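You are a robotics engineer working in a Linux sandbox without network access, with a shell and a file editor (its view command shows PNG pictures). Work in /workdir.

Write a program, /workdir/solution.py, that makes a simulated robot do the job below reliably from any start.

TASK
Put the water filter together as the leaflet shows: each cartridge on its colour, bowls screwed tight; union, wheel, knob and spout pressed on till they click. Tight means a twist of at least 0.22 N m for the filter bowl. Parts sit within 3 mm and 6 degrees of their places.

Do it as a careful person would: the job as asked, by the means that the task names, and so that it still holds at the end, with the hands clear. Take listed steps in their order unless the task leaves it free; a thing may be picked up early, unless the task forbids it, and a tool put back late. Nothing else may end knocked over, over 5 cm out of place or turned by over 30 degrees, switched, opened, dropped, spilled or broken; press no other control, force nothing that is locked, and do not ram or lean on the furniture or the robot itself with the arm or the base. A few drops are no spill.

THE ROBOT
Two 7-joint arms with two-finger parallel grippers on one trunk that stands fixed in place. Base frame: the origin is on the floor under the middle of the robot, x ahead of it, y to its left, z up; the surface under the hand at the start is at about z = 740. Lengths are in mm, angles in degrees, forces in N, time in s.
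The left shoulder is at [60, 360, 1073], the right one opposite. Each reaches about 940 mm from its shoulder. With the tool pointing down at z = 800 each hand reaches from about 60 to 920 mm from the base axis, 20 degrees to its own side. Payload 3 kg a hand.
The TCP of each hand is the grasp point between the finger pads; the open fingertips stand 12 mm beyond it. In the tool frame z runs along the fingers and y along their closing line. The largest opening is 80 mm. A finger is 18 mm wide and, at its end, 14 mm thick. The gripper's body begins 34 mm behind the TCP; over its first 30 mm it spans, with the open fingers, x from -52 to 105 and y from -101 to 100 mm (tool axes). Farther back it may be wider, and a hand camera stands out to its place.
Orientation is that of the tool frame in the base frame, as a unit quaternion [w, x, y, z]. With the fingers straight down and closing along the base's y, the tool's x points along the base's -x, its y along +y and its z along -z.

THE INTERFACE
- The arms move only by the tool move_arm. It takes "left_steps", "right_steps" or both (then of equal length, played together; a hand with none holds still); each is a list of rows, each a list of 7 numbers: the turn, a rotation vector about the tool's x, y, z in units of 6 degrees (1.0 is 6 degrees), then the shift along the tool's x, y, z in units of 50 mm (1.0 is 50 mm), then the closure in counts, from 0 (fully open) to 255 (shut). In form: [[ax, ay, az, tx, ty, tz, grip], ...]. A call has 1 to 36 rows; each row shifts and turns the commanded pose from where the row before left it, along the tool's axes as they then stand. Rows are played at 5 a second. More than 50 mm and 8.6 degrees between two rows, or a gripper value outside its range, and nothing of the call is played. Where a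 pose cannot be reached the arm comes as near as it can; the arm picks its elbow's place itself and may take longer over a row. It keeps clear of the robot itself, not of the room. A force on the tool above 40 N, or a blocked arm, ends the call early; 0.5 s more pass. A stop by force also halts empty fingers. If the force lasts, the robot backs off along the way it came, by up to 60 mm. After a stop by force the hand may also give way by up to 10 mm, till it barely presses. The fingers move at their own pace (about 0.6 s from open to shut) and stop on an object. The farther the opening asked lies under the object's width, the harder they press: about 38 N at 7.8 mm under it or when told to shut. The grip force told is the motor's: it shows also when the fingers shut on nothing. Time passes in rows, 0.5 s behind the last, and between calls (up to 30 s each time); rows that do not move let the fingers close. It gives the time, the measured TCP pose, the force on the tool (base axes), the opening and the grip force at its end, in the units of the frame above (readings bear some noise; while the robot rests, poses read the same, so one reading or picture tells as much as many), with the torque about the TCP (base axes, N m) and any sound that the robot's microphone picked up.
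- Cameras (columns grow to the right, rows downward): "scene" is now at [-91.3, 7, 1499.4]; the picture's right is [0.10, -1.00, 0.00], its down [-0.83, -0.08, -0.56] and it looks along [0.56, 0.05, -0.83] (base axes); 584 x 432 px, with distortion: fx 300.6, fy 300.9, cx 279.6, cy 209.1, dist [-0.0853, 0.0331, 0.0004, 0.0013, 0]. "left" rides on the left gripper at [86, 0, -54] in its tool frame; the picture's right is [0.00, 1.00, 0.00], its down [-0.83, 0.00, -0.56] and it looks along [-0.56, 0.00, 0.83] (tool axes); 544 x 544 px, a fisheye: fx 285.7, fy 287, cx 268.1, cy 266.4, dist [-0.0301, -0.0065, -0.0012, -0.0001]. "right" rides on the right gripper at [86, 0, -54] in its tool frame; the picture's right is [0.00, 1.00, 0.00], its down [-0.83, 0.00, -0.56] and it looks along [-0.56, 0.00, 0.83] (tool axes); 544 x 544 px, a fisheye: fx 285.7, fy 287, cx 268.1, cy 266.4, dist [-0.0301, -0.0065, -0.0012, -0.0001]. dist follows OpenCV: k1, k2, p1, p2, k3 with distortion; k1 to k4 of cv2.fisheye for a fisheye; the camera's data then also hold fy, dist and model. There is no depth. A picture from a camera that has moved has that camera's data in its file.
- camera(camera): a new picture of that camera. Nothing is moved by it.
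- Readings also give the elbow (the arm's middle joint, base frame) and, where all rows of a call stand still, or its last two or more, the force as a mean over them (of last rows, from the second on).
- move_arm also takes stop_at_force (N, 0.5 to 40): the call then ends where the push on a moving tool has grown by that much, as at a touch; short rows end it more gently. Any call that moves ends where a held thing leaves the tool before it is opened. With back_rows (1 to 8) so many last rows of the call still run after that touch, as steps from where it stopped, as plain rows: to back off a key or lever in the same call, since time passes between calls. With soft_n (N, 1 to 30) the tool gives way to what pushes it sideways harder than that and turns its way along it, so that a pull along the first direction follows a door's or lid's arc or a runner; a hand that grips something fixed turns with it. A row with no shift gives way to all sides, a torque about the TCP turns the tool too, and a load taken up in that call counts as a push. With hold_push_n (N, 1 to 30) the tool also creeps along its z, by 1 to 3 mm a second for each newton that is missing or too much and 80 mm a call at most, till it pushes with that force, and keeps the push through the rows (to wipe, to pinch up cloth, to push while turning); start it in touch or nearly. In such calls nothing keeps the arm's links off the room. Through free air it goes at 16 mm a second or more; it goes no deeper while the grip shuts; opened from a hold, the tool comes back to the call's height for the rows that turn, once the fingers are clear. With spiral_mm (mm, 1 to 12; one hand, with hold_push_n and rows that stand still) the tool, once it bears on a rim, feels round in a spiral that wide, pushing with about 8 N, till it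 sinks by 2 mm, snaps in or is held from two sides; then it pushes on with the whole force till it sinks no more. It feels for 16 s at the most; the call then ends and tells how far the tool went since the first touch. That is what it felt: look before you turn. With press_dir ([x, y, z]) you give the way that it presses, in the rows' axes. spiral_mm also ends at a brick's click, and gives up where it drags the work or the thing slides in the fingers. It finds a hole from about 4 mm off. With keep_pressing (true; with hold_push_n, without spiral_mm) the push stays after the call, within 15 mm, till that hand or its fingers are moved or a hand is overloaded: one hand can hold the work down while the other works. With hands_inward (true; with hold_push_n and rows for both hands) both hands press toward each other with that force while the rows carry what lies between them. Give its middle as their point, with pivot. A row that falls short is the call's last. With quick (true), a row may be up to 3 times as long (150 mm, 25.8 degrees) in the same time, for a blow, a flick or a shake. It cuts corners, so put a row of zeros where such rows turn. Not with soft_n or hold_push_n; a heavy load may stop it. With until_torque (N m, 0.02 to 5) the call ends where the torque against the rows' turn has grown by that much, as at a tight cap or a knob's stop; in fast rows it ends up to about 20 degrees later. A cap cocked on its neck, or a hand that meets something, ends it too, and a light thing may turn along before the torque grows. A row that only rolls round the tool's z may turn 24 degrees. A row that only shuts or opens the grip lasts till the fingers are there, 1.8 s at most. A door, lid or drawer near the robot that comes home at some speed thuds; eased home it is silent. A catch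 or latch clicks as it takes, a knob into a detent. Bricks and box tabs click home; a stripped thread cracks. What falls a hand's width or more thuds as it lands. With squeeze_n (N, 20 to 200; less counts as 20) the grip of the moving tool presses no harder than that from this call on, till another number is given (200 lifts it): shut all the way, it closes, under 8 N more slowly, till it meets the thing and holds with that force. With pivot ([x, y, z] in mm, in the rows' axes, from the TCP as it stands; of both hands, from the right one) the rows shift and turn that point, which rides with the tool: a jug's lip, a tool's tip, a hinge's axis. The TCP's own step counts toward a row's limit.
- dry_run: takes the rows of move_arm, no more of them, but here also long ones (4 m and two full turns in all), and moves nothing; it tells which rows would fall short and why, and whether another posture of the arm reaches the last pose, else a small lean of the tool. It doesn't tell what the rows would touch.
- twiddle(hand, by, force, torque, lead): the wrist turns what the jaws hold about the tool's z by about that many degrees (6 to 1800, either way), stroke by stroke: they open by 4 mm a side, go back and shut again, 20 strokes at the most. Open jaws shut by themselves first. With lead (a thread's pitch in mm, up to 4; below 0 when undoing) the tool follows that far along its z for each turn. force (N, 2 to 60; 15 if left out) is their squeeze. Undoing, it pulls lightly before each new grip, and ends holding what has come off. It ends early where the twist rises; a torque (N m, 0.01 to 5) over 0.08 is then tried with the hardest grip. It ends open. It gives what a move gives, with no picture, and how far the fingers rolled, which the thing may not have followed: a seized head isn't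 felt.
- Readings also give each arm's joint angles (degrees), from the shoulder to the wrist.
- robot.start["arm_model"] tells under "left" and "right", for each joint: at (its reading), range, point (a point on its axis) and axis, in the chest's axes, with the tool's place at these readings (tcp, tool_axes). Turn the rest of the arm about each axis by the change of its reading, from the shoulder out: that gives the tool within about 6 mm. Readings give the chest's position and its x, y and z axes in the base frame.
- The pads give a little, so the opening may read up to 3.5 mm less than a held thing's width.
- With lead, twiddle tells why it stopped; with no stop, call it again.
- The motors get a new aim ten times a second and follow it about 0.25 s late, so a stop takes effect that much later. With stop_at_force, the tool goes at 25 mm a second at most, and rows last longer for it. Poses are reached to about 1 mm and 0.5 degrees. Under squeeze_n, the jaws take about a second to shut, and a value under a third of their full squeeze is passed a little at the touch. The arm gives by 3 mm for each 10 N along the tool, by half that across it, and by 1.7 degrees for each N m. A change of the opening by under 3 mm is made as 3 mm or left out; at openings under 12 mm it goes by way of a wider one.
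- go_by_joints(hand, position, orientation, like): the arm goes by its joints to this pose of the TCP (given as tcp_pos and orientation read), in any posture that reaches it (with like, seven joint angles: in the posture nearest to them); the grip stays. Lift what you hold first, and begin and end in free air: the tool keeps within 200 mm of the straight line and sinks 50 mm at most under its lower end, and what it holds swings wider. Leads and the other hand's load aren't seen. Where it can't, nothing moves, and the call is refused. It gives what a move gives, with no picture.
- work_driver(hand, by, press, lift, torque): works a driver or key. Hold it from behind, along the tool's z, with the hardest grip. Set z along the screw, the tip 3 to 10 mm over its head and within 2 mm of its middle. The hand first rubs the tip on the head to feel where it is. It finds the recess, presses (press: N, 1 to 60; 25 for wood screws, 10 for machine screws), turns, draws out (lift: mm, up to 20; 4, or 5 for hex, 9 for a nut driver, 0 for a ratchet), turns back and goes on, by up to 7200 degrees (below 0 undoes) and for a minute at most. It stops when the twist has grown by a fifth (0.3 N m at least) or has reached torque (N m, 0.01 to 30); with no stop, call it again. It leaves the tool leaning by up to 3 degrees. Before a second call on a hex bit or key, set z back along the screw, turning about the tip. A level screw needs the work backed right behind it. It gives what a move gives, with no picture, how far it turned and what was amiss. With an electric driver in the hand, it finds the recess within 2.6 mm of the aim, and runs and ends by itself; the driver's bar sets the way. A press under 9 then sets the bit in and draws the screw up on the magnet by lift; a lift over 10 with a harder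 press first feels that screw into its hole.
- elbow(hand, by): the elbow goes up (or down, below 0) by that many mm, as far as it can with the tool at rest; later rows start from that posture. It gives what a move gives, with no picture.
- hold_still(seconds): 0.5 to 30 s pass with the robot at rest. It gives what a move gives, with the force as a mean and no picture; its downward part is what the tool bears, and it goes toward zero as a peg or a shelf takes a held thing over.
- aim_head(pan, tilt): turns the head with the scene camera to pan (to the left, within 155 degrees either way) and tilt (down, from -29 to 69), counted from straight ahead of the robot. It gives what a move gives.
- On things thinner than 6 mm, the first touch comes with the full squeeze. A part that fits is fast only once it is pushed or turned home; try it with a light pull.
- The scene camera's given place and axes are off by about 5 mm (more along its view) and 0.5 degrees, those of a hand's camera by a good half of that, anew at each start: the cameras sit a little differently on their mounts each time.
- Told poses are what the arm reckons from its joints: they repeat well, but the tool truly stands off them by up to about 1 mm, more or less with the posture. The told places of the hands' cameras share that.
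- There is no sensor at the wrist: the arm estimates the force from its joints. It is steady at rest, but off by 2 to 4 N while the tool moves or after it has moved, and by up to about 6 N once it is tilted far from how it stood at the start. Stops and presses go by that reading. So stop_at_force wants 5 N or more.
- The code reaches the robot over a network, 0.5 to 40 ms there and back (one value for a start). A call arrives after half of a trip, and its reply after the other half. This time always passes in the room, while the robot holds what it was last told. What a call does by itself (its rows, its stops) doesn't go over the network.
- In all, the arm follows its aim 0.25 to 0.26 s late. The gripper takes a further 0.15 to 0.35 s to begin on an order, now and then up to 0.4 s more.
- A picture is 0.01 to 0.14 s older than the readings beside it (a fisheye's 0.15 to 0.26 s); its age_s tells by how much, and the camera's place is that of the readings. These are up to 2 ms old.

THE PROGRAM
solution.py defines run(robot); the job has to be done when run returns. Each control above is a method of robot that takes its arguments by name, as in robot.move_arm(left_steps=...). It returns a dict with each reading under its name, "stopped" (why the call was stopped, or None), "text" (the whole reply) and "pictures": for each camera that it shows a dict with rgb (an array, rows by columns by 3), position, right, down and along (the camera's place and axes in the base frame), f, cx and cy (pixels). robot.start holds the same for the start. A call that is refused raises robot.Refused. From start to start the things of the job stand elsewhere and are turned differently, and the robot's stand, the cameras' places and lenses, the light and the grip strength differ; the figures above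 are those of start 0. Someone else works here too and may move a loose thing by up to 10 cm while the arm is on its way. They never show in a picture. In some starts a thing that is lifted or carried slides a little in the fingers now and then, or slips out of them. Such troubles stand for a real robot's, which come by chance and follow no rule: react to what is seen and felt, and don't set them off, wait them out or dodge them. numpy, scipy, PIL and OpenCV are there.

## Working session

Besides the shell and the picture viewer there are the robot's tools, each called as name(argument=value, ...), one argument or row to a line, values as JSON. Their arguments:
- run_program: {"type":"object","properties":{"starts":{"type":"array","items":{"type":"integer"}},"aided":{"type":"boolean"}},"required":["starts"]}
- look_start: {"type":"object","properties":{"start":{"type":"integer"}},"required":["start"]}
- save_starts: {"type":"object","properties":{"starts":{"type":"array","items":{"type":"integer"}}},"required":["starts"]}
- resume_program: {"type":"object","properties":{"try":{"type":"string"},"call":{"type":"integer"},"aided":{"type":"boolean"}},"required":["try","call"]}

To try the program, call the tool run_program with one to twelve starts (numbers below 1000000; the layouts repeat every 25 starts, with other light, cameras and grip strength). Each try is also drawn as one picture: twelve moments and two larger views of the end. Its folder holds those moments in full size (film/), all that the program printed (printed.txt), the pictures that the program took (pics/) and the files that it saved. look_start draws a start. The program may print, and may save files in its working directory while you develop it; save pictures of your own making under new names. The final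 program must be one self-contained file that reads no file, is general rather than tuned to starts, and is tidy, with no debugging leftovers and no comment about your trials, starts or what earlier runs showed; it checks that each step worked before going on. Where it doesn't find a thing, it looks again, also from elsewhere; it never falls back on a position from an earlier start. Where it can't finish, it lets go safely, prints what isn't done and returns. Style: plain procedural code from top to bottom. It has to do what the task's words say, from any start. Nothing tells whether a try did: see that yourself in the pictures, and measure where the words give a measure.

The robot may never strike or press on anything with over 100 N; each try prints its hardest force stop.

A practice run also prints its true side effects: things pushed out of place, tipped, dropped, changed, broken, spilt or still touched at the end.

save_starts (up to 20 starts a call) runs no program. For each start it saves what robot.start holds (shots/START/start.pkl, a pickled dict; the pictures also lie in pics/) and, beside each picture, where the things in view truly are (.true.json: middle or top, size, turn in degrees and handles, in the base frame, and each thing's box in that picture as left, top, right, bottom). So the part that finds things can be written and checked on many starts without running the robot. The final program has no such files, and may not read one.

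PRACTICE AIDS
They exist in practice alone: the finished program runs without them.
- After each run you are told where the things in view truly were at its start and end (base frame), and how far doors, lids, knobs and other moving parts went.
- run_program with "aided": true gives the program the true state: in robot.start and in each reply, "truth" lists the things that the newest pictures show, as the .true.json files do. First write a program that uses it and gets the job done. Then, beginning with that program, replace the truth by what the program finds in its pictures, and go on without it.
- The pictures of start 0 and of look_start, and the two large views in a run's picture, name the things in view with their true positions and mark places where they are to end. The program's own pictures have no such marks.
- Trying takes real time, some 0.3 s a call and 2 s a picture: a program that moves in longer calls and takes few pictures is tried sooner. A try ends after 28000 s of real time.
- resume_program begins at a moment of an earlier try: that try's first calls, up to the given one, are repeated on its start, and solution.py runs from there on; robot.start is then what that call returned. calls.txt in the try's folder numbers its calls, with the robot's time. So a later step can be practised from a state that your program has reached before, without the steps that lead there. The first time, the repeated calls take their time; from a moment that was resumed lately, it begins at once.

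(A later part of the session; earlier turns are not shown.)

View /tmp/m.png

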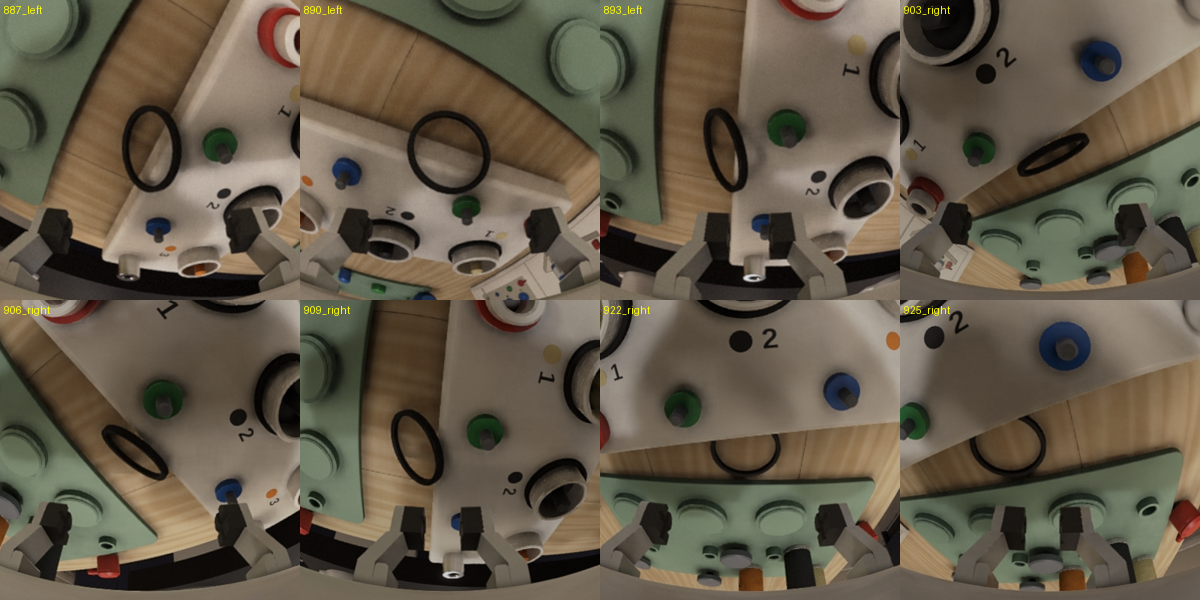

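```bash
cd /workdir; ls; wc -l src/*; cat src/45_find*
```

```text
all_true.txt
build.py
dev
mode.txt
pics
runs
shots
solution.py
src
start0
tools_list.py
    38 src/05_debug.py
    88 src/10_geometry.py
   129 src/20_shapes.py
   112 src/30_kit.py
   176 src/40_camera.py
   364 src/45_find.py
   156 src/50_arm.py
   131 src/55_room.py
   160 src/60_look.py
   251 src/70_plan.py
   233 src/80_handle.py
   267 src/85_fit.py
   109 src/90_job.py
  2214 total
# ---------------------------------------------------------------------------
# Finding things: by their paint first, then by their edges.
# ---------------------------------------------------------------------------

# From log colours: green to red, warm to cool, dark to bright. A tint is counted from the table's wood and has a spread.
TINT_AXES = np.float32([(1, -1.55, 0.55), (0, -1, 1), (1 / 3, 1 / 3, 1 / 3)])
TINTS = {
    "white": (0.0, 0.19, 0.2, 0.04, 0.06, 0.4),
    "red": (0.82, 0.03, -0.7, 0.25, 0.13, 0.7),
    "green": (-0.85, -0.23, -0.5, 0.25, 0.14, 0.7),
    "blue": (-0.18, 0.70, -0.7, 0.17, 0.18, 0.7),
    "orange": (0.07, -0.63, -0.7, 0.11, 0.18, 0.7),
    "cream": (-0.10, -0.09, -0.2, 0.04, 0.10, 0.55),
    "black": (-0.12, 0.10, -1.4, 0.15, 0.13, 0.3),
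    "grey": (-0.015, 0.25, -0.35, 0.035, 0.05, 0.35),
    "metal": (-0.02, 0.17, -0.3, 0.07, 0.07, 0.55),
    "mat": (-0.235, 0.09, -0.25, 0.04, 0.06, 0.45),
    "wood": (0.0, -0.02, -0.1, 0.02, 0.08, 0.4),
}
WOOD_BY_WHITE = (-0.015, -0.23, 0.06)
TURNED = {"base": 3, "leaflet": 2, "union": 8, "spout": 4}
REST_TILTS = {"leaflet": (-60,), "disc": (0, 37, 90, 180), "bowl": (90, 0), "strainer": (0, 90), "union": (0, 20, 45, 90, 180),
              "spout": (0, 90), "wheel": (0, 20, 90), "knob": (0, 20, 90), "seal": (0, 15), **{paint: (0, 90) for paint in CARTRIDGES}}
REST_HEIGHTS = {"base": (TABLE,), "leaflet": (TABLE,), "seal": (TRAY_TOP + 8, TRAY_TOP, TABLE)}
ON_BASE = (TABLE + PLATE, TABLE + PLATE + 9, TABLE + PLATE + 18)
SHINY = ("spout", "strainer")
CONVINCING, DOUBTFUL = 0.4, 0.25
PITCH = 2.0
FLOOR_PLAN = grid(np.arange(0, 1200, PITCH), np.arange(-900, 1000, PITCH), [TABLE])[:, :, 0]


def cells_of(points):
    index = np.round((points[..., :2] - FLOOR_PLAN[0, 0, :2]) / PITCH).astype(int)
    return index[..., 0].clip(0, FLOOR_PLAN.shape[0] - 1), index[..., 1].clip(0, FLOOR_PLAN.shape[1] - 1)


def distance_to(area):
    return cv2.distanceTransform(np.uint8(~area), cv2.DIST_L2, cv2.DIST_MASK_PRECISE) * PITCH


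def likeness(tint, paint):
    middle, spread = np.float32(TINTS[paint]).reshape(2, 3)
    return np.exp(-0.5 * sum(((tint[..., k] - middle[k]) / spread[k]) ** 2 for k in range(3)))


def add_paints(view):
    """Adds, for each paint, a half-size picture of how sure each pixel is to be of it and not of the table or a tray."""
    logs = np.log(cv2.GaussianBlur(view.pop("rgb").astype(np.float32), (0, 0), 0.8) + 4)
    tint = logs @ TINT_AXES.T
    palm = project(view, apply(view["gripper"][1], grid([20], np.arange(-30, 31, 5), [-42, -46, -50]).reshape(-1, 3)))
    table = project(view, FLOOR_PLAN[::3, ::3].reshape(-1, 3))
    sample, wood = lookup(tint, table[lookup(view["clear"], table) > 0.99]), lookup(tint, palm).mean(0) + WOOD_BY_WHITE
    for spread in (0.03, 0.02, 0.02, 0.02):
        weight = np.exp(-0.5 * (((sample - wood) / [spread, 0.06, 0.4]) ** 2).sum(1))
        wood = (weight @ sample + 20 * wood) / (weight.sum() + 20)
    tint -= np.float32(wood)
    thin_dark = cv2.morphologyEx(tint[..., 2], cv2.MORPH_BLACKHAT, np.ones((9, 9), np.uint8))
    tint[..., 2] = np.maximum(tint[..., 2] - np.maximum(thin_dark - 0.15, 0), -1.4)
    smooth = cv2.GaussianBlur(logs[..., 1], (0, 0), 1.5)
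    steps = 4.5 * sum(slope ** 2 for slope in np.gradient(smooth))
    sparkle = cv2.GaussianBlur((cv2.GaussianBlur(logs[..., 1] ** 2, (0, 0), 1.5) - smooth ** 2 - steps).clip(0), (0, 0), 1)
    ground, view["paints"] = {name: 2 * likeness(tint, name) for name in ("wood", "mat")}, {}
    for name in TINTS:
        like = likeness(tint, name)
        sure = like / (like + sum(value for key, value in ground.items() if key != name) + 0.05)
        if name == "metal":
            sure = np.maximum(sure, sparkle / (sparkle + 0.005))
        view["paints"][PAINT[name]] = cv2.resize(np.uint8(255 * sure), None, fx=0.5, fy=0.5, interpolation=cv2.INTER_AREA)


def halved(pixels):
    return (pixels - 0.5) / 2


def bodies(things):
    return [(SHAPES[thing["kind"]], thing["pose"]) for thing in things]


def among(thing, things):
    return any(thing is other for other in things)


def forget(cell, thing):
    cell["things"] = [other for other in cell["things"] if other is not thing]


def middle_of(thing):
    return apply(thing["pose"], SHAPES[thing["kind"]]["middle"])


def skin_of(thing):
    return apply(thing["pose"], SHAPES[thing["kind"]]["skin"][:, :3])


def hull_in(view, points):
    return cv2.convexHull(project(view, points).round().astype(np.int32))


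def uncovered(view, things, table):
    """The part of a picture that lies over the table and shows neither the gripper nor one of these things."""
    mask = cv2.fillConvexPoly(np.zeros_like(view["clear"]), hull_in(view, table + 12 * unit(table.mean(0) - table)), 1) * view["clear"]
    for thing in things:
        hull = hull_in(view, skin_of(thing))
        cv2.polylines(cv2.fillConvexPoly(mask, hull, 0), [hull], True, 0, 3)
    return mask


def paint_volume(views, masks, paints, xs, ys, zs):
    """For each paint, how much of it the pictures show in line with each point of a grid, by z, x and y."""
    few, slabs = cv2.resize(np.float32([ys]), (len(ys) // 4, 1))[0], []
    sparse = np.roll(grid(np.float32(zs), np.float32(xs), few), -1, 3).reshape(-1, len(few), 3)
    for rows in np.array_split(sparse, len(sparse) * len(ys) // 150000 + 1):
        size, totals, weights = (len(ys), len(rows)), 0, 255 * 0.3 / 400 ** 2
        for view, mask in zip(views, masks):
            pixels = cv2.resize(np.float32(project(view, rows)), size)
            nearness = cv2.resize(np.float32(np.linalg.norm(rows - view["pose"][:3, 3], axis=2) ** -2), size)
            weight = nearness * cv2.remap(mask, pixels, None, cv2.INTER_NEAREST)
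            weights += weight
            totals += weight * [cv2.remap(view["paints"][paint], halved(pixels), None, cv2.INTER_LINEAR) for paint in paints]
        slabs.append((totals / weights / 255) ** 2)
    return dict(zip(paints, np.hstack(slabs).reshape(len(paints), len(zs), len(xs), len(ys))))


def floors_of(kind):
    return REST_HEIGHTS.get(kind, (TABLE, TRAY_TOP))


def rest_poses(kind, floors, step):
    """The ways in which a thing may rest on floors of these heights, each with its middle over the origin."""
    shape, poses = SHAPES[kind], []
    for tilt in REST_TILTS.get(kind, (0,)):
        level = tilt % 180 == 0
        count = 1 if level and kind not in TURNED else int(np.clip(3 * shape["radius"] / step, 12, 72))
        yaws = range(-45, 46, 3) if kind == "leaflet" else np.arange(count) * 360 / count
        spins = [0] if level else {"union": range(0, 360, 45), "spout": (0, 180)}.get(kind, [0])
        for yaw, spin in itertools.product(yaws, spins):
            rotation = turn(Z * yaw) @ turn(Y * tilt) @ turn(Z * spin)
            lowest = (shape["skin"][:, :3] @ rotation[2]).min()
            poses += [pose_of([*-(rotation @ shape["middle"])[:2], floor - lowest], rotation) for floor in floors]
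    return poses


def template(shape, gap):
    """Points on a shape that should show their paint, and points a gap beside it that should not."""
    skin, inside = RANDOM.permutation(shape["skin"][shape["skin"][:, 6] != PAINT["glass"]]), []
    paints, counts = np.unique(skin[:, 6], return_counts=True)
    for paint, share in zip(paints, counts ** 0.5 / (counts ** 0.5).sum()):
        own = skin[skin[:, 6] == paint][:int(80 * share) + 1]
        inside += [[*(point[:3] - point[3:6]), paint, share / len(own)] for point in own]
    beside = skin[skin[:, 6] == paints[counts.argmax()]]
    beside[:, :3] += gap * beside[:, 3:6]
    return np.array(inside), beside[cKDTree(skin[:, :3]).query(beside[:, :3])[0] > 0.85 * gap]


def paint_scores(kind, floors, views, masks, centre, reach, step):
    """A grid of places, how well the paint agrees with a thing at each, and its rest poses at their best places, best first."""
    shape, poses = SHAPES[kind], rest_poses(kind, floors, step)
    gap, bias = 6 + shape["radius"] / 12, 1.0 if kind in SHINY else 0.7
    inside, beside = template(shape, gap)
    rim = int((1.1 * shape["radius"] + 6) / step) + 3
    top = max(apply(pose, beside[:, :3])[:, 2].max() for pose in poses)
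    xs, ys = (middle + step * np.arange(-(half // step) - rim, half // step + rim + 1) for middle, half in zip(centre, reach))
    volume = paint_volume(views, masks, set(inside[:, 3]), xs, ys, np.arange(TABLE, top + step, step))
    places = grid(xs[rim:-rim], ys[rim:-rim])
    best, ranked = np.zeros(places.shape[:2], np.float32), []
    for pose in poses:
        score, footprint = np.zeros_like(best), cKDTree(apply(pose, shape["skin"][:, :3])[:, :2])
        level = beside[footprint.query(apply(pose, beside[:, :3])[:, :2], distance_upper_bound=gap)[0] > 0.45 * gap][:50]
        marks = np.vstack([inside, np.column_stack([level[:, :3], level[:, 6], np.full(len(level), -bias / len(level))])])
        cells = np.round((apply(pose, marks[:, :3]) - TABLE * Z) / step + [rim, rim, 0]).astype(int).clip(0)
        for (i, j, k), (paint, weight) in zip(cells, marks[:, 3:]):
            score += np.float32(weight) * volume[paint][k, i:i + score.shape[0], j:j + score.shape[1]]
        best = np.maximum(best, score)
        ranked.append((score.max(), shifted(pose, [*places.reshape(-1, 2)[score.argmax()], 0])))
    return places, best, [pose for _, pose in sorted(ranked, key=lambda entry: -entry[0])]


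def shown_share(view, points, others):
    """The share of some points that a picture shows, and that other things don't hide."""
    eye, shown = view["pose"][:3, 3], lookup(view["clear"], project(view, points)) > 0.5
    if shown.any():
        shown &= cast_all(others, eye, unit(points - eye))[0] > np.linalg.norm(points - eye, axis=1) - 1
    return shown.mean()


def skin_sample(thing):
    skin = skin_of(thing)
    return skin[::len(skin) // 40 + 1]


def best_views(views, thing, count, others=()):
    """Near views that show a thing well, from different sides."""
    points, toward = skin_sample(thing), np.array([view["pose"][:3, 3] for view in views]) - middle_of(thing)
    worth = np.array([shown_share(view, points, ()) for view in views]) ** 2 / np.linalg.norm(toward, axis=1)
    for rank, k in enumerate(np.argsort(-worth)):
        worth[k] *= 0.1 + shown_share(views[k], points, others) if rank < 2 * count else 0.1
    chosen = []
    while len(chosen) < count and worth.max() > 0:
        chosen.append(worth.argmax())
        worth *= np.minimum(1, 0.5 + angle_between(toward, toward[chosen[-1]]) / 60)
        worth[chosen] = 0
    return [views[k] for k in chosen]


def paint_match(shape, pose, views, others):
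    """The share of a shape's visible skin that shows its paint."""
    skin = RANDOM.permutation(shape["skin"][shape["skin"][:, 6] != PAINT["glass"]])[:300]
    points, normals, found = apply(pose, skin[:, :3]), skin[:, 3:6] @ pose[:3, :3].T, []
    for view in views:
        eye = view["pose"][:3, 3]
        rays, pixels = unit(points - eye), project(view, points)
        shown = ((rays * normals).sum(1) < -0.35) & (lookup(view["within"], pixels) > 0.99)
        shown &= cast_all([(shape, pose), view["gripper"], *others], eye, rays)[0] > np.linalg.norm(points - eye, axis=1) - 2
        found += [lookup(view["paints"][paint], halved(pixels[shown & (skin[:, 6] == paint)])) for paint in set(skin[shown, 6])]
    return np.concatenate(found).mean() if found else 0.0


def tilt_of(pose):
    return angle_between(pose[:3, 2], Z)


def askew(pose):
    return abs((tilt_of(pose) + 45) % 90 - 45)


def reversed_pose(thing):
    """The pose of a thing turned end for end."""
    return thing["pose"] @ pose_of(2 * Z * SHAPES[thing["kind"]]["middle"], DOWN)


def point_along(thing, direction):
    if thing["kind"] in REVERSIBLE and thing["pose"][:3, 2] @ direction < 0:
        thing["pose"] = reversed_pose(thing)


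def bore_evidence(thing, views):
    """Above 0 where the pictures show a dark bore in a cap's foot or none in its top, below 0 where it is the other way round."""
    rings, evidence = np.array([turn(Z * angle) @ [radius, 0, 0] for radius in (1.5, 8) for angle in range(0, 360, 30)]), 0
    for view, (pose, sign) in itertools.product(views, ((thing["pose"], 1), (reversed_pose(thing), -1))):
        if angle_between(pose[:3, 3] - view["pose"][:3, 3], pose[:3, 2]) < 72:
            middle, face = np.log(lookup(view["image"], project(view, apply(pose, rings))).sum(1) + 12).reshape(2, -1)
            note("  bore", sign, round(float(face.min() - middle.mean()), 2))  #DEBUG
            evidence += sign * (np.clip(face.min() - middle.mean(), 0, 0.4) - 0.1)
    return evidence


def doubts(kind, pose, scale=1.0):
    """The ways in which a resting thing may be off a guessed pose."""
    radius, spin = SHAPES[kind]["radius"], TURNED.get(kind, 0)
    if kind in ("base", "leaflet"):
        return scale * freedoms((radius / 40, radius / 40, 0.5), (0, 0, spin))
    tilt = min(7, 150 / radius) / (3 if abs(pose[2, 2]) > 0.99 else 1)
    return scale * np.vstack([freedoms((2, 2, 1)), freedoms(tilt=(tilt, tilt, spin), axes=pose[:3, :3]).reshape(-1, 6)])


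def settle(thing, views, things, scale=1.0):
    """The thing drawn onto the edges in the pictures, with a rating from 0 to 1 of how well they show it."""
    kind, shape = thing["kind"], SHAPES[thing["kind"]]
    others = [(SHAPES[other["kind"]], thing["pose"] @ other["seat"] if kind == "base" and "seat" in other else other["pose"])
              for other in things if other is not thing]
    views = best_views(views, thing, 4, others)
    if not views:
        return {**thing, "rating": 0.0}
    pose, matched = fit_pose(shape, thing["pose"], views, doubts(kind, thing["pose"], scale), others)
    if kind == "strainer" and askew(pose) < 8:
        square = turn_onto(pose[:3, 2], Z * np.sign(pose[2, 2]) if abs(pose[2, 2]) > 0.5 else pose[:3, 2] * [1, 1, 0])
        pose = nudged(pose, np.r_[0, 0, 0, turn_vector(square)], apply(pose, shape["middle"]))
        pose, matched = refine_pose(shape, pose, views, freedoms((1, 1, 1), (0, 0, 2)), others)
    painted = paint_match(shape, pose, views, others)
    return {**thing, "pose": pose, "rating": matched * painted ** 0.5, "painted": painted}


def most_credible(guesses, floors):
    """The best rated guess at a thing, with less for a pose that is an odd one to rest in."""
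    merits = []
    for thing in guesses:
        hovering = np.abs(skin_of(thing)[:, 2].min() - floors).min()
        upturned = tilt_of(thing["pose"]) > 150
        odd = 0.06 * np.clip(hovering - 1.5, 0, 6) + 0.01 * np.clip(askew(thing["pose"]) - 2, 0, 8) + 0.15 * upturned
        merits.append(thing["rating"] * (1 - odd))
    return guesses[np.argmax(merits)]


def identify(kind, floors, views, masks, things, place, step):
    """The best rated pose of a thing that lies at about this place."""
    radius, guesses, tilts = SHAPES[kind]["radius"], [], []
    for pose in paint_scores(kind, floors, views, masks, place, (4 * step, 4 * step), step)[2]:
        ends = apply(pose, np.diag([radius * (kind in TURNED), 0, radius]))
        if all(np.abs(ends - other).max() > 6 for _, other in guesses) and tilts.count(round(tilt_of(pose))) < 2 + (kind in TURNED):
            guesses.append((pose, ends))
            tilts.append(round(tilt_of(pose)))
    best = most_credible([settle({"kind": kind, "pose": pose}, views, things) for pose, _ in guesses], floors)
    for scale in (2.5, 2.5, 1) if best["rating"] > 0.15 else ():
        best = most_credible([best, settle(best, views, things, scale)], floors)
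    return best


def search(kind, floors, views, things, table, likely, count=1, hints=()):
    """The most credible things of a kind apart from those known, given a plan of likely places and some to try first."""
    radius, area = SHAPES[kind]["radius"], FLOOR_PLAN[likely > 0][:, :2]
    covering = [thing for thing in things if kind != "base" and (thing["kind"] != "base" or floors != ON_BASE)]
    masks, step = [uncovered(view, covering, table) for view in views], max(5, radius // 22)
    places, scores, _ = paint_scores(kind, floors, views, masks, (area.max(0) + area.min(0)) / 2, np.ptp(area, axis=0) / 2, step)
    solid = [thing for thing in covering if thing["kind"] not in ("holder", "pedestal")]
    likely = likely * np.where(height_map(solid) > 0, 0.5, 1)
    best = scores * likely[cells_of(places)] ** 2
    peaks = np.argwhere((best == ndimage.maximum_filter(best, 5)) & (best > max(0.3 * best.max(), 0.01)))
    found = []
    for rank, place in enumerate([*hints, *places[tuple(peaks.T)][np.argsort(-best[tuple(peaks.T)])[:20]]]):
        thing = identify(kind, floors, views, masks, things, place, step / 2)
        shown = [shown_share(view, skin_sample(thing), bodies(solid)) for view in best_views(views, thing, 4, bodies(solid))]
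        thing["credit"] = thing["rating"] * likely[cells_of(middle_of(thing))] * min(1, 0.2 + sum(shown) / 4)
        thing["credit"] *= all(np.linalg.norm(middle_of(thing) - middle_of(other)) > 12 for other in things if other["kind"] == kind)
        rivals = [other for other in found if np.linalg.norm(middle_of(thing) - middle_of(other)) < 0.7 * radius]
        if all(thing["credit"] > other["credit"] for other in rivals):
            found = [other for other in found if not among(other, rivals)] + [thing]
        if rank > count + len(hints) and sum(other["credit"] > CONVINCING for other in found) >= count:
            break
    found.sort(key=lambda thing: -thing["credit"])
    note(kind, [check(DEBUG["cell"], t) + f" c{t['credit']:.2f}" for t in found[:count + 1]])  #DEBUG
    return [thing for thing in found[:count] if thing["credit"] > 0.8 * DOUBTFUL]


def ground_paints(views, things, table):
    """How much wood and how much tray the pictures show all over the floor plan."""
    masks = [uncovered(view, things, table) for view in views]
    return [paint_volume(views, masks, [PAINT[paint]], FLOOR_PLAN[:, 0, 0], FLOOR_PLAN[0, :, 1], [height])[PAINT[paint]][0]
            for paint, height in (("wood", TABLE), ("mat", TRAY_TOP))]


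def find_trays(mat):
    """The poses of the trays, from a plan of their paint."""
    painted = ndimage.binary_opening(mat > 0.3, iterations=2)
    patches = ndimage.label(distance_to(painted) < 40)[0] * painted
    sizes, trays = np.bincount(patches.ravel()), []
    for patch in np.flatnonzero(sizes * PITCH ** 2 > 0.4 * TRAY[0] * TRAY[1])[1:]:
        middle, (length, breadth), angle = cv2.minAreaRect(FLOOR_PLAN[patches == patch][:, :2].astype(np.float32))
        trays.append(pose_of([*middle, TRAY_TOP], turn(Z * (angle + 90 * (length < breadth)))))
    return trays


def find_fixtures(views, things, trays):
    """The pedestals and holders, which one of the trays bears."""
    fits = []
    for tray, yaw in itertools.product(trays, (0, 180)):
        guess = tray @ pose_of(rotation=turn(Z * yaw))
        fits.append(fit_pose(SHAPES["fixtures"], guess, best_views(views, {"kind": "fixtures", "pose": guess}, 5),
                             freedoms((2, 2, 0), (0, 0, 0.6)), bodies(things)))
    rack = max(fits, key=lambda fit: fit[1])[0] if fits else None
    return [{"kind": kind, "pose": rack @ pose_of([x, y, 0])} for kind, x, y in FIXTURES if fits]


def find_table(views):
    """Points along the table's edge."""
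    xs, ys = np.arange(50, 1300, 8), np.arange(-1200, 1200, 8)
    volume = paint_volume(views, [view["clear"] for view in views], [PAINT["wood"], PAINT["mat"]], xs, ys, [TABLE])
    top = sum(volume.values())[0]
    patches, _ = ndimage.label(ndimage.binary_opening(ndimage.uniform_filter(top, 3) > 0.15, iterations=4))
    inner = (patches > 0) & (np.bincount(patches.ravel())[patches] > 1000) & ndimage.binary_opening(top > 0.3, iterations=2)
    corners = cv2.convexHull(grid(xs, ys)[inner].astype(np.float32))[:, 0]
    edge = np.linspace(corners, np.roll(corners, 1, 0), 30).reshape(-1, 2)
    return np.column_stack([edge, np.full(len(edge), TABLE)])
```

```bash
cd /workdir; cat src/80_handle*
```

```text
# ---------------------------------------------------------------------------
# Taking a part, keeping track of it in the fingers, and putting it down.
# ---------------------------------------------------------------------------

def way_out(tool):
    """Upward, but square to the fingers' closing line."""
    return unit(Z - tool[2, 1] * tool[:3, 1])


def set_jaws(cell, hand, width):
    cell["opening"][hand] = min(width, 80)
    follow(cell, hand, [tool_of(cell, hand)], rest=1)


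def feel_to(cell, hand, goal, force, pace=2.5):
    """A straight move that ends early at a touch; tells what stopped it, if anything."""
    return follow(cell, hand, in_reach(cell, hand, line(tool_of(cell, hand), goal, pace)), stop_at_force=force)


def back_off(cell, hand, distance=30, rest=0):
    tool = tool_of(cell, hand)
    follow(cell, hand, in_reach(cell, hand, line(tool, shifted(tool, distance * way_out(tool)), 8)), rest)


def holds(cell, hand):
    load = cell["held"][hand]
    return load is not None and bool(abs(cell["reading"][hand + "_width"] - load["width"]) < min(4.5, 0.55 * load["width"]))


def regain(cell, hand):
    """Tells whether anything is left in the fingers. A part that they now hold at another width has slid down in them."""
    load = cell["held"][hand]
    if load is not None and not holds(cell, hand):
        cell["unsure"] = True
        set_jaws(cell, hand, 0)
        note(" regain", cell["reading"][hand + "_width"])  #DEBUG
        if cell["reading"][hand + "_width"] > 2.5:
            load["grasp"] = inverse(tool_of(cell, hand)) @ shifted(load_pose(cell, hand), -25 * Z)
            load["width"] = cell["reading"][hand + "_width"]
    return holds(cell, hand)


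def load_pose(cell, hand):
    return tool_of(cell, hand) @ cell["held"][hand]["grasp"]


def load_of(cell, hand):
    return {"kind": cell["held"][hand]["kind"], "pose": load_pose(cell, hand)}


def grasp(cell, hand, kind, pose, grip, width):
    """Shuts the fingers on a part at this pose; tells whether they hold it."""
    set_jaws(cell, hand, 0)
    landing = (inverse(tool_of(cell, hand)) @ pose @ grip)[:3, 3] * [1, 0, kind != "seal"]
    cell["held"][hand] = {"kind": kind, "grasp": shifted(inverse(grip), landing), "width": width}
    note(" shut", cell["reading"][hand + "_width"], cell["reading"][hand + "_grasp_force"], "of", width)  #DEBUG
    if not holds(cell, hand):
        cell["held"][hand] = None
    return holds(cell, hand)


def take(cell, move, views):
    """Looks at the part once more from right above and takes hold of it; tells whether the hand has it."""
    hand, thing, width = move["hand"], move["thing"], move["width"]
    kind, grip = thing["kind"], move["from"] @ move["grip"]
    cell["opening"][hand] = min(80, width + move["gap"])
    view = view_from(cell, hand, grip)
    if not (in_line(cell, hand, grip) and passable(cell, hand, line(tool_of(cell, hand), grip))):
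        cell["missed"] += [(hand, grip)] * 5
        return False
    found = settle(thing, [*views, view], cell["things"], 0.4)
    correction = found["pose"] @ inverse(thing["pose"])
    painted = paint_match(SHAPES[kind], found["pose"], [view], bodies(other for other in cell["things"] if other is not thing))
    note(" pregrasp", check(cell, found), "moved", middle_of(found) - middle_of(thing), "paint", round(painted, 2), round(found["painted"], 2))  #DEBUG
    snap([view], [found], "pregrasp")  #DEBUG
    if painted < 0.4 * found["painted"] and not thing.get("doubted"):
        thing["doubted"] = True
        return False
    thing.update(found)
    grip, cell["stops"] = correction @ grip, [correction @ move["from"]]
    above = shifted(grip, 20 * way_out(grip))
    path = line(tool_of(cell, hand), above, 5) + line(above, shifted(grip, -1.5 * Z * (kind == "seal")), 2.5)
    follow(cell, hand, path, stop_at_force=14 if kind == "seal" else 8)
    short = tool_of(cell, hand)[2, 3] - grip[2, 3]
    note(" down", tool_of(cell, hand)[:3, 3] - grip[:3, 3], cell["reading"]["stopped"] and cell["reading"]["stopped"][:60])  #DEBUG
    if short > (1.7 if kind == "seal" else 3) or not grasp(cell, hand, kind, cell["stops"][0], move["grip"], width):
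        cell["missed"].append((hand, grip))
        thing["misses"] = thing.get("misses", 0) + 1
        set_jaws(cell, hand, width + move["gap"])
        back_off(cell, hand)
        return False
    forget(cell, thing)
    return True


def watch_load(cell, hand, pose):
    """Brings the other hand's camera to where it will see the load at this pose from the side; tells whether it could."""
    other, load = OTHER[hand], cell["held"][hand]
    tool, foot = pose @ inverse(load["grasp"]), apply(pose, [0, 0, 10])
    ways = np.array(list(itertools.product(range(0, 360, 15), (0, -12, -24), (250, 290, 340, 400, 480))))
    poses = np.array([tool_pose(foot, yaw, tilt) @ pose_of(-CAMERA - distance * turn(Y * -42) @ Z) for yaw, tilt, distance in ways])
    across = np.linalg.norm(np.cross(unit(poses[:, :3] @ [*CAMERA, 1] - foot), unit(apply(tool, CAMERA) - foot)), axis=1)
    costs = ways[:, 2] / (50 * across + 1) + viewing_costs(cell, other, poses)
    arm = cKDTree(np.vstack(arm_skins(cell, hand, line(shifted(tool, -35 * Z), at_least(tool_of(cell, hand), tool[2, 3] + 30), 25))))
    costs[near_arm(cell, other, poses, arm)] = np.inf
    skin = skin_of({"kind": load["kind"], "pose": pose})
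    points = RANDOM.permutation(skin[skin[:, 2] < foot[2] + 30])[:40]
    points, hiding = np.vstack([points, points[:20] - 25 * Z]), [(hand_shape(load["width"]), tool), *bodies(cell["things"][1:])]
    for k in np.flatnonzero(costs < costs.min() + 12):
        costs[k] += 12 * hidden_share(poses[k], points, hiding)
    for k in np.argsort(costs)[:12]:
        if np.isfinite(costs[k]) and not near_arm(cell, other, route(cell, other, poses[k]), arm).any():
            note(" watch", ways[k], costs[k], across[k], hidden_share(poses[k], points, hiding))  #DEBUG
            cell["opening"][other] = 80
            return take_route(cell, other, poses[k])
    note(" no watch", costs.min())  #DEBUG
    return False


def side_view(cell, hand):
    """The other hand's picture, with its pose corrected so that the base stands where this hand saw it."""
    view, load, base = take_view(cell, OTHER[hand]), cell["held"][hand], cell["base"]["pose"]
    hiding = [(hand_shape(load["width"]), tool_of(cell, hand)), *bodies([load_of(cell, hand), *cell["things"][1:]])]
    pose, matched = fit_pose(SHAPES["base"], base, [view], freedoms((1, 1, 1), (0, 0, 0.2)), hiding)
    note("  side", (pose - base)[:3, 3], round(matched, 2))  #DEBUG
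    if matched > DOUBTFUL:
        view["pose"] = base @ inverse(pose) @ view["pose"]
    return view


def measure_load(cell, hand, views):
    """Finds how the part lies in the fingers now. The hand's own camera alone can only tell of a large slide."""
    load, tool = cell["held"][hand], tool_of(cell, hand)
    kind, shape, pose = load["kind"], SHAPES[load["kind"]], load_pose(cell, hand)
    others = [(hand_shape(load["width"]), tool), *bodies(cell["things"])]
    level = np.column_stack([np.cross(tool[:3, 1], way_out(tool)), tool[:3, 1], way_out(tool)])
    spin = freedoms(tilt=(0, 0, 2 * (kind in KEYED)), axes=pose[:3, :3]).reshape(-1, 6)
    near, far = (np.vstack([freedoms(*doubt, level), spin]) for doubt in (((0.8, 0.6, 0.6), (0.6, 1, 0)), ((2.5, 0.6, 2.5), (1, 4, 0))))
    kept = fit_pose(shape, pose, views, near, others)
    slides = [nudged(pose, np.r_[-drop * Z, swing * level[:, 1]], tool[:3, 3]) for drop in (0, 6) for swing in (0, -10, 10)]
    slid = max((fit_pose(shape, guess, views, far, others) for guess in slides), key=lambda fit: fit[1])
    slid = refine_pose(shape, slid[0], views, near, others)
    for fit in (kept, slid): note("  load", (fit[0] - pose)[:3, 3] @ level, turn_vector(fit[0][:3, :3] @ pose[:3, :3].T) @ level, round(fit[1], 2))  #DEBUG
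    if slid[1] > kept[1] + (0.04 if len(views) > 1 else 0.25):
        load["grasp"] = inverse(tool) @ slid[0]
    elif len(views) > 1:
        load["grasp"] = inverse(tool) @ kept[0]
    note("  load is", check(cell, {"kind": kind, "pose": load_pose(cell, hand)}), "w", cell["reading"][hand + "_width"])  #DEBUG


def carry_over(cell, hand, pose):
    """Takes the load to a safe height over this pose; gives a picture from there, or None if it didn't get there."""
    tool = pose @ inverse(cell["held"][hand]["grasp"])
    view = view_from(cell, hand, tool)
    return view if holds(cell, hand) and in_line(cell, hand, tool) else None


def hand_over(cell, move):
    """Passes the load to the other hand in the air; tells whether that one holds it."""
    giver, taker, (grip, width) = move["hand"], OTHER[move["hand"]], move["taken"]
    cell["opening"][taker] = min(80, width + GAP)
    if not (travel(cell, giver, move["meeting"] @ move["grip"])
            and take_route(cell, taker, move["meeting"] @ grip @ pose_of(-APART * Z), rest=4) and holds(cell, giver)):
        return False
    views = [take_view(cell, hand) for hand in SIDE]
    measure_load(cell, giver, views)
    pose, kind = load_pose(cell, giver), cell["held"][giver]["kind"]
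    snap(views, [{"kind": kind, "pose": pose}], "meet")  #DEBUG
    taken = not feel_to(cell, taker, pose @ grip, 8, 4) and grasp(cell, taker, kind, pose, grip, width)
    note(" handed", taken, [np.round(cell["reading"][h + "_wrist_force"]) for h in SIDE], [np.round(cell["reading"][h + "_joint angles"]) for h in SIDE])  #DEBUG
    leaver = giver if taken else taker
    cell["held"][leaver] = None
    set_jaws(cell, leaver, (move["width"] if taken else width) + GAP)
    feel_to(cell, leaver, tool_of(cell, leaver) @ pose_of(-APART * Z), 12, 5)
    return taken


def let_go(cell, hand, gap=GAP):
    """Opens the fingers and draws them away; gives the part as it was left."""
    thing = load_of(cell, hand)
    set_jaws(cell, hand, cell["held"][hand]["width"] + gap)
    cell["held"][hand] = None
    back_off(cell, hand)
    return thing


def put_down(cell, hand, poses):
    """Sets the load down at the first of these poses where nothing is in its way."""
    for pose in poses:
        view = carry_over(cell, hand, pose) if holds(cell, hand) else None
        if view is None:
            continue
        measure_load(cell, hand, [view])
        goal = pose @ inverse(cell["held"][hand]["grasp"])
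        if not feel_to(cell, hand, shifted(goal, 8 * Z), 8, 5):
            feel_to(cell, hand, shifted(goal, -25 * Z), 6, 2)
        note(" put down", load_pose(cell, hand)[:3, 3] - pose[:3, 3], cell["reading"][hand + "_width"])  #DEBUG
        if holds(cell, hand) and (load_pose(cell, hand)[2, 3] < pose[2, 3] + 6 or pose is poses[-1]):
            cell["things"].append(let_go(cell, hand))


def unload(cell):
    """Leaves nothing in the hands: a load goes to the stop that it was meant for, back to where it was, or else straight down."""
    for hand in SIDE:
        for _ in range(3):
            if regain(cell, hand):
                put_down(cell, hand, cell["stops"])
        if holds(cell, hand):
            feel_to(cell, hand, shifted(tool_of(cell, hand), Z * (TABLE - skin_of(load_of(cell, hand))[:, 2].min())), 6, 4)
            cell["things"].append(let_go(cell, hand))
        cell["held"][hand] = None


def hover(cell, hand, tool, height):
    """Takes the empty hand from a safe height to a little above a tool pose; tells whether it got there."""
    above = at_least(tool, max(safe_height(cell, hand, [tool]), tool[2, 3] + height))
    return travel(cell, hand, above) and not feel_to(cell, hand, shifted(tool, Z * height), 8, 5)


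def nudge(cell, thing):
    """Pushes a part that no grip reaches a little way into the open; tells whether it could."""
    push = plan_nudge(cell, thing)
    note(" nudge", push["cost"], push.get("stroke"))  #DEBUG
    if not np.isfinite(push["cost"]):
        return False
    hand = push["hand"]
    set_jaws(cell, hand, push["width"])
    if hover(cell, hand, push["tool"], 0):
        feel_to(cell, hand, shifted(push["tool"], push["stroke"]), 10, 4)
    pushed = max(0, (tool_of(cell, hand) - push["tool"])[:3, 3] @ unit(push["stroke"]) - 6)
    thing["pose"] = shifted(thing["pose"], pushed * unit(push["stroke"]))
    back_off(cell, hand, 45)
    return pushed > 0
```

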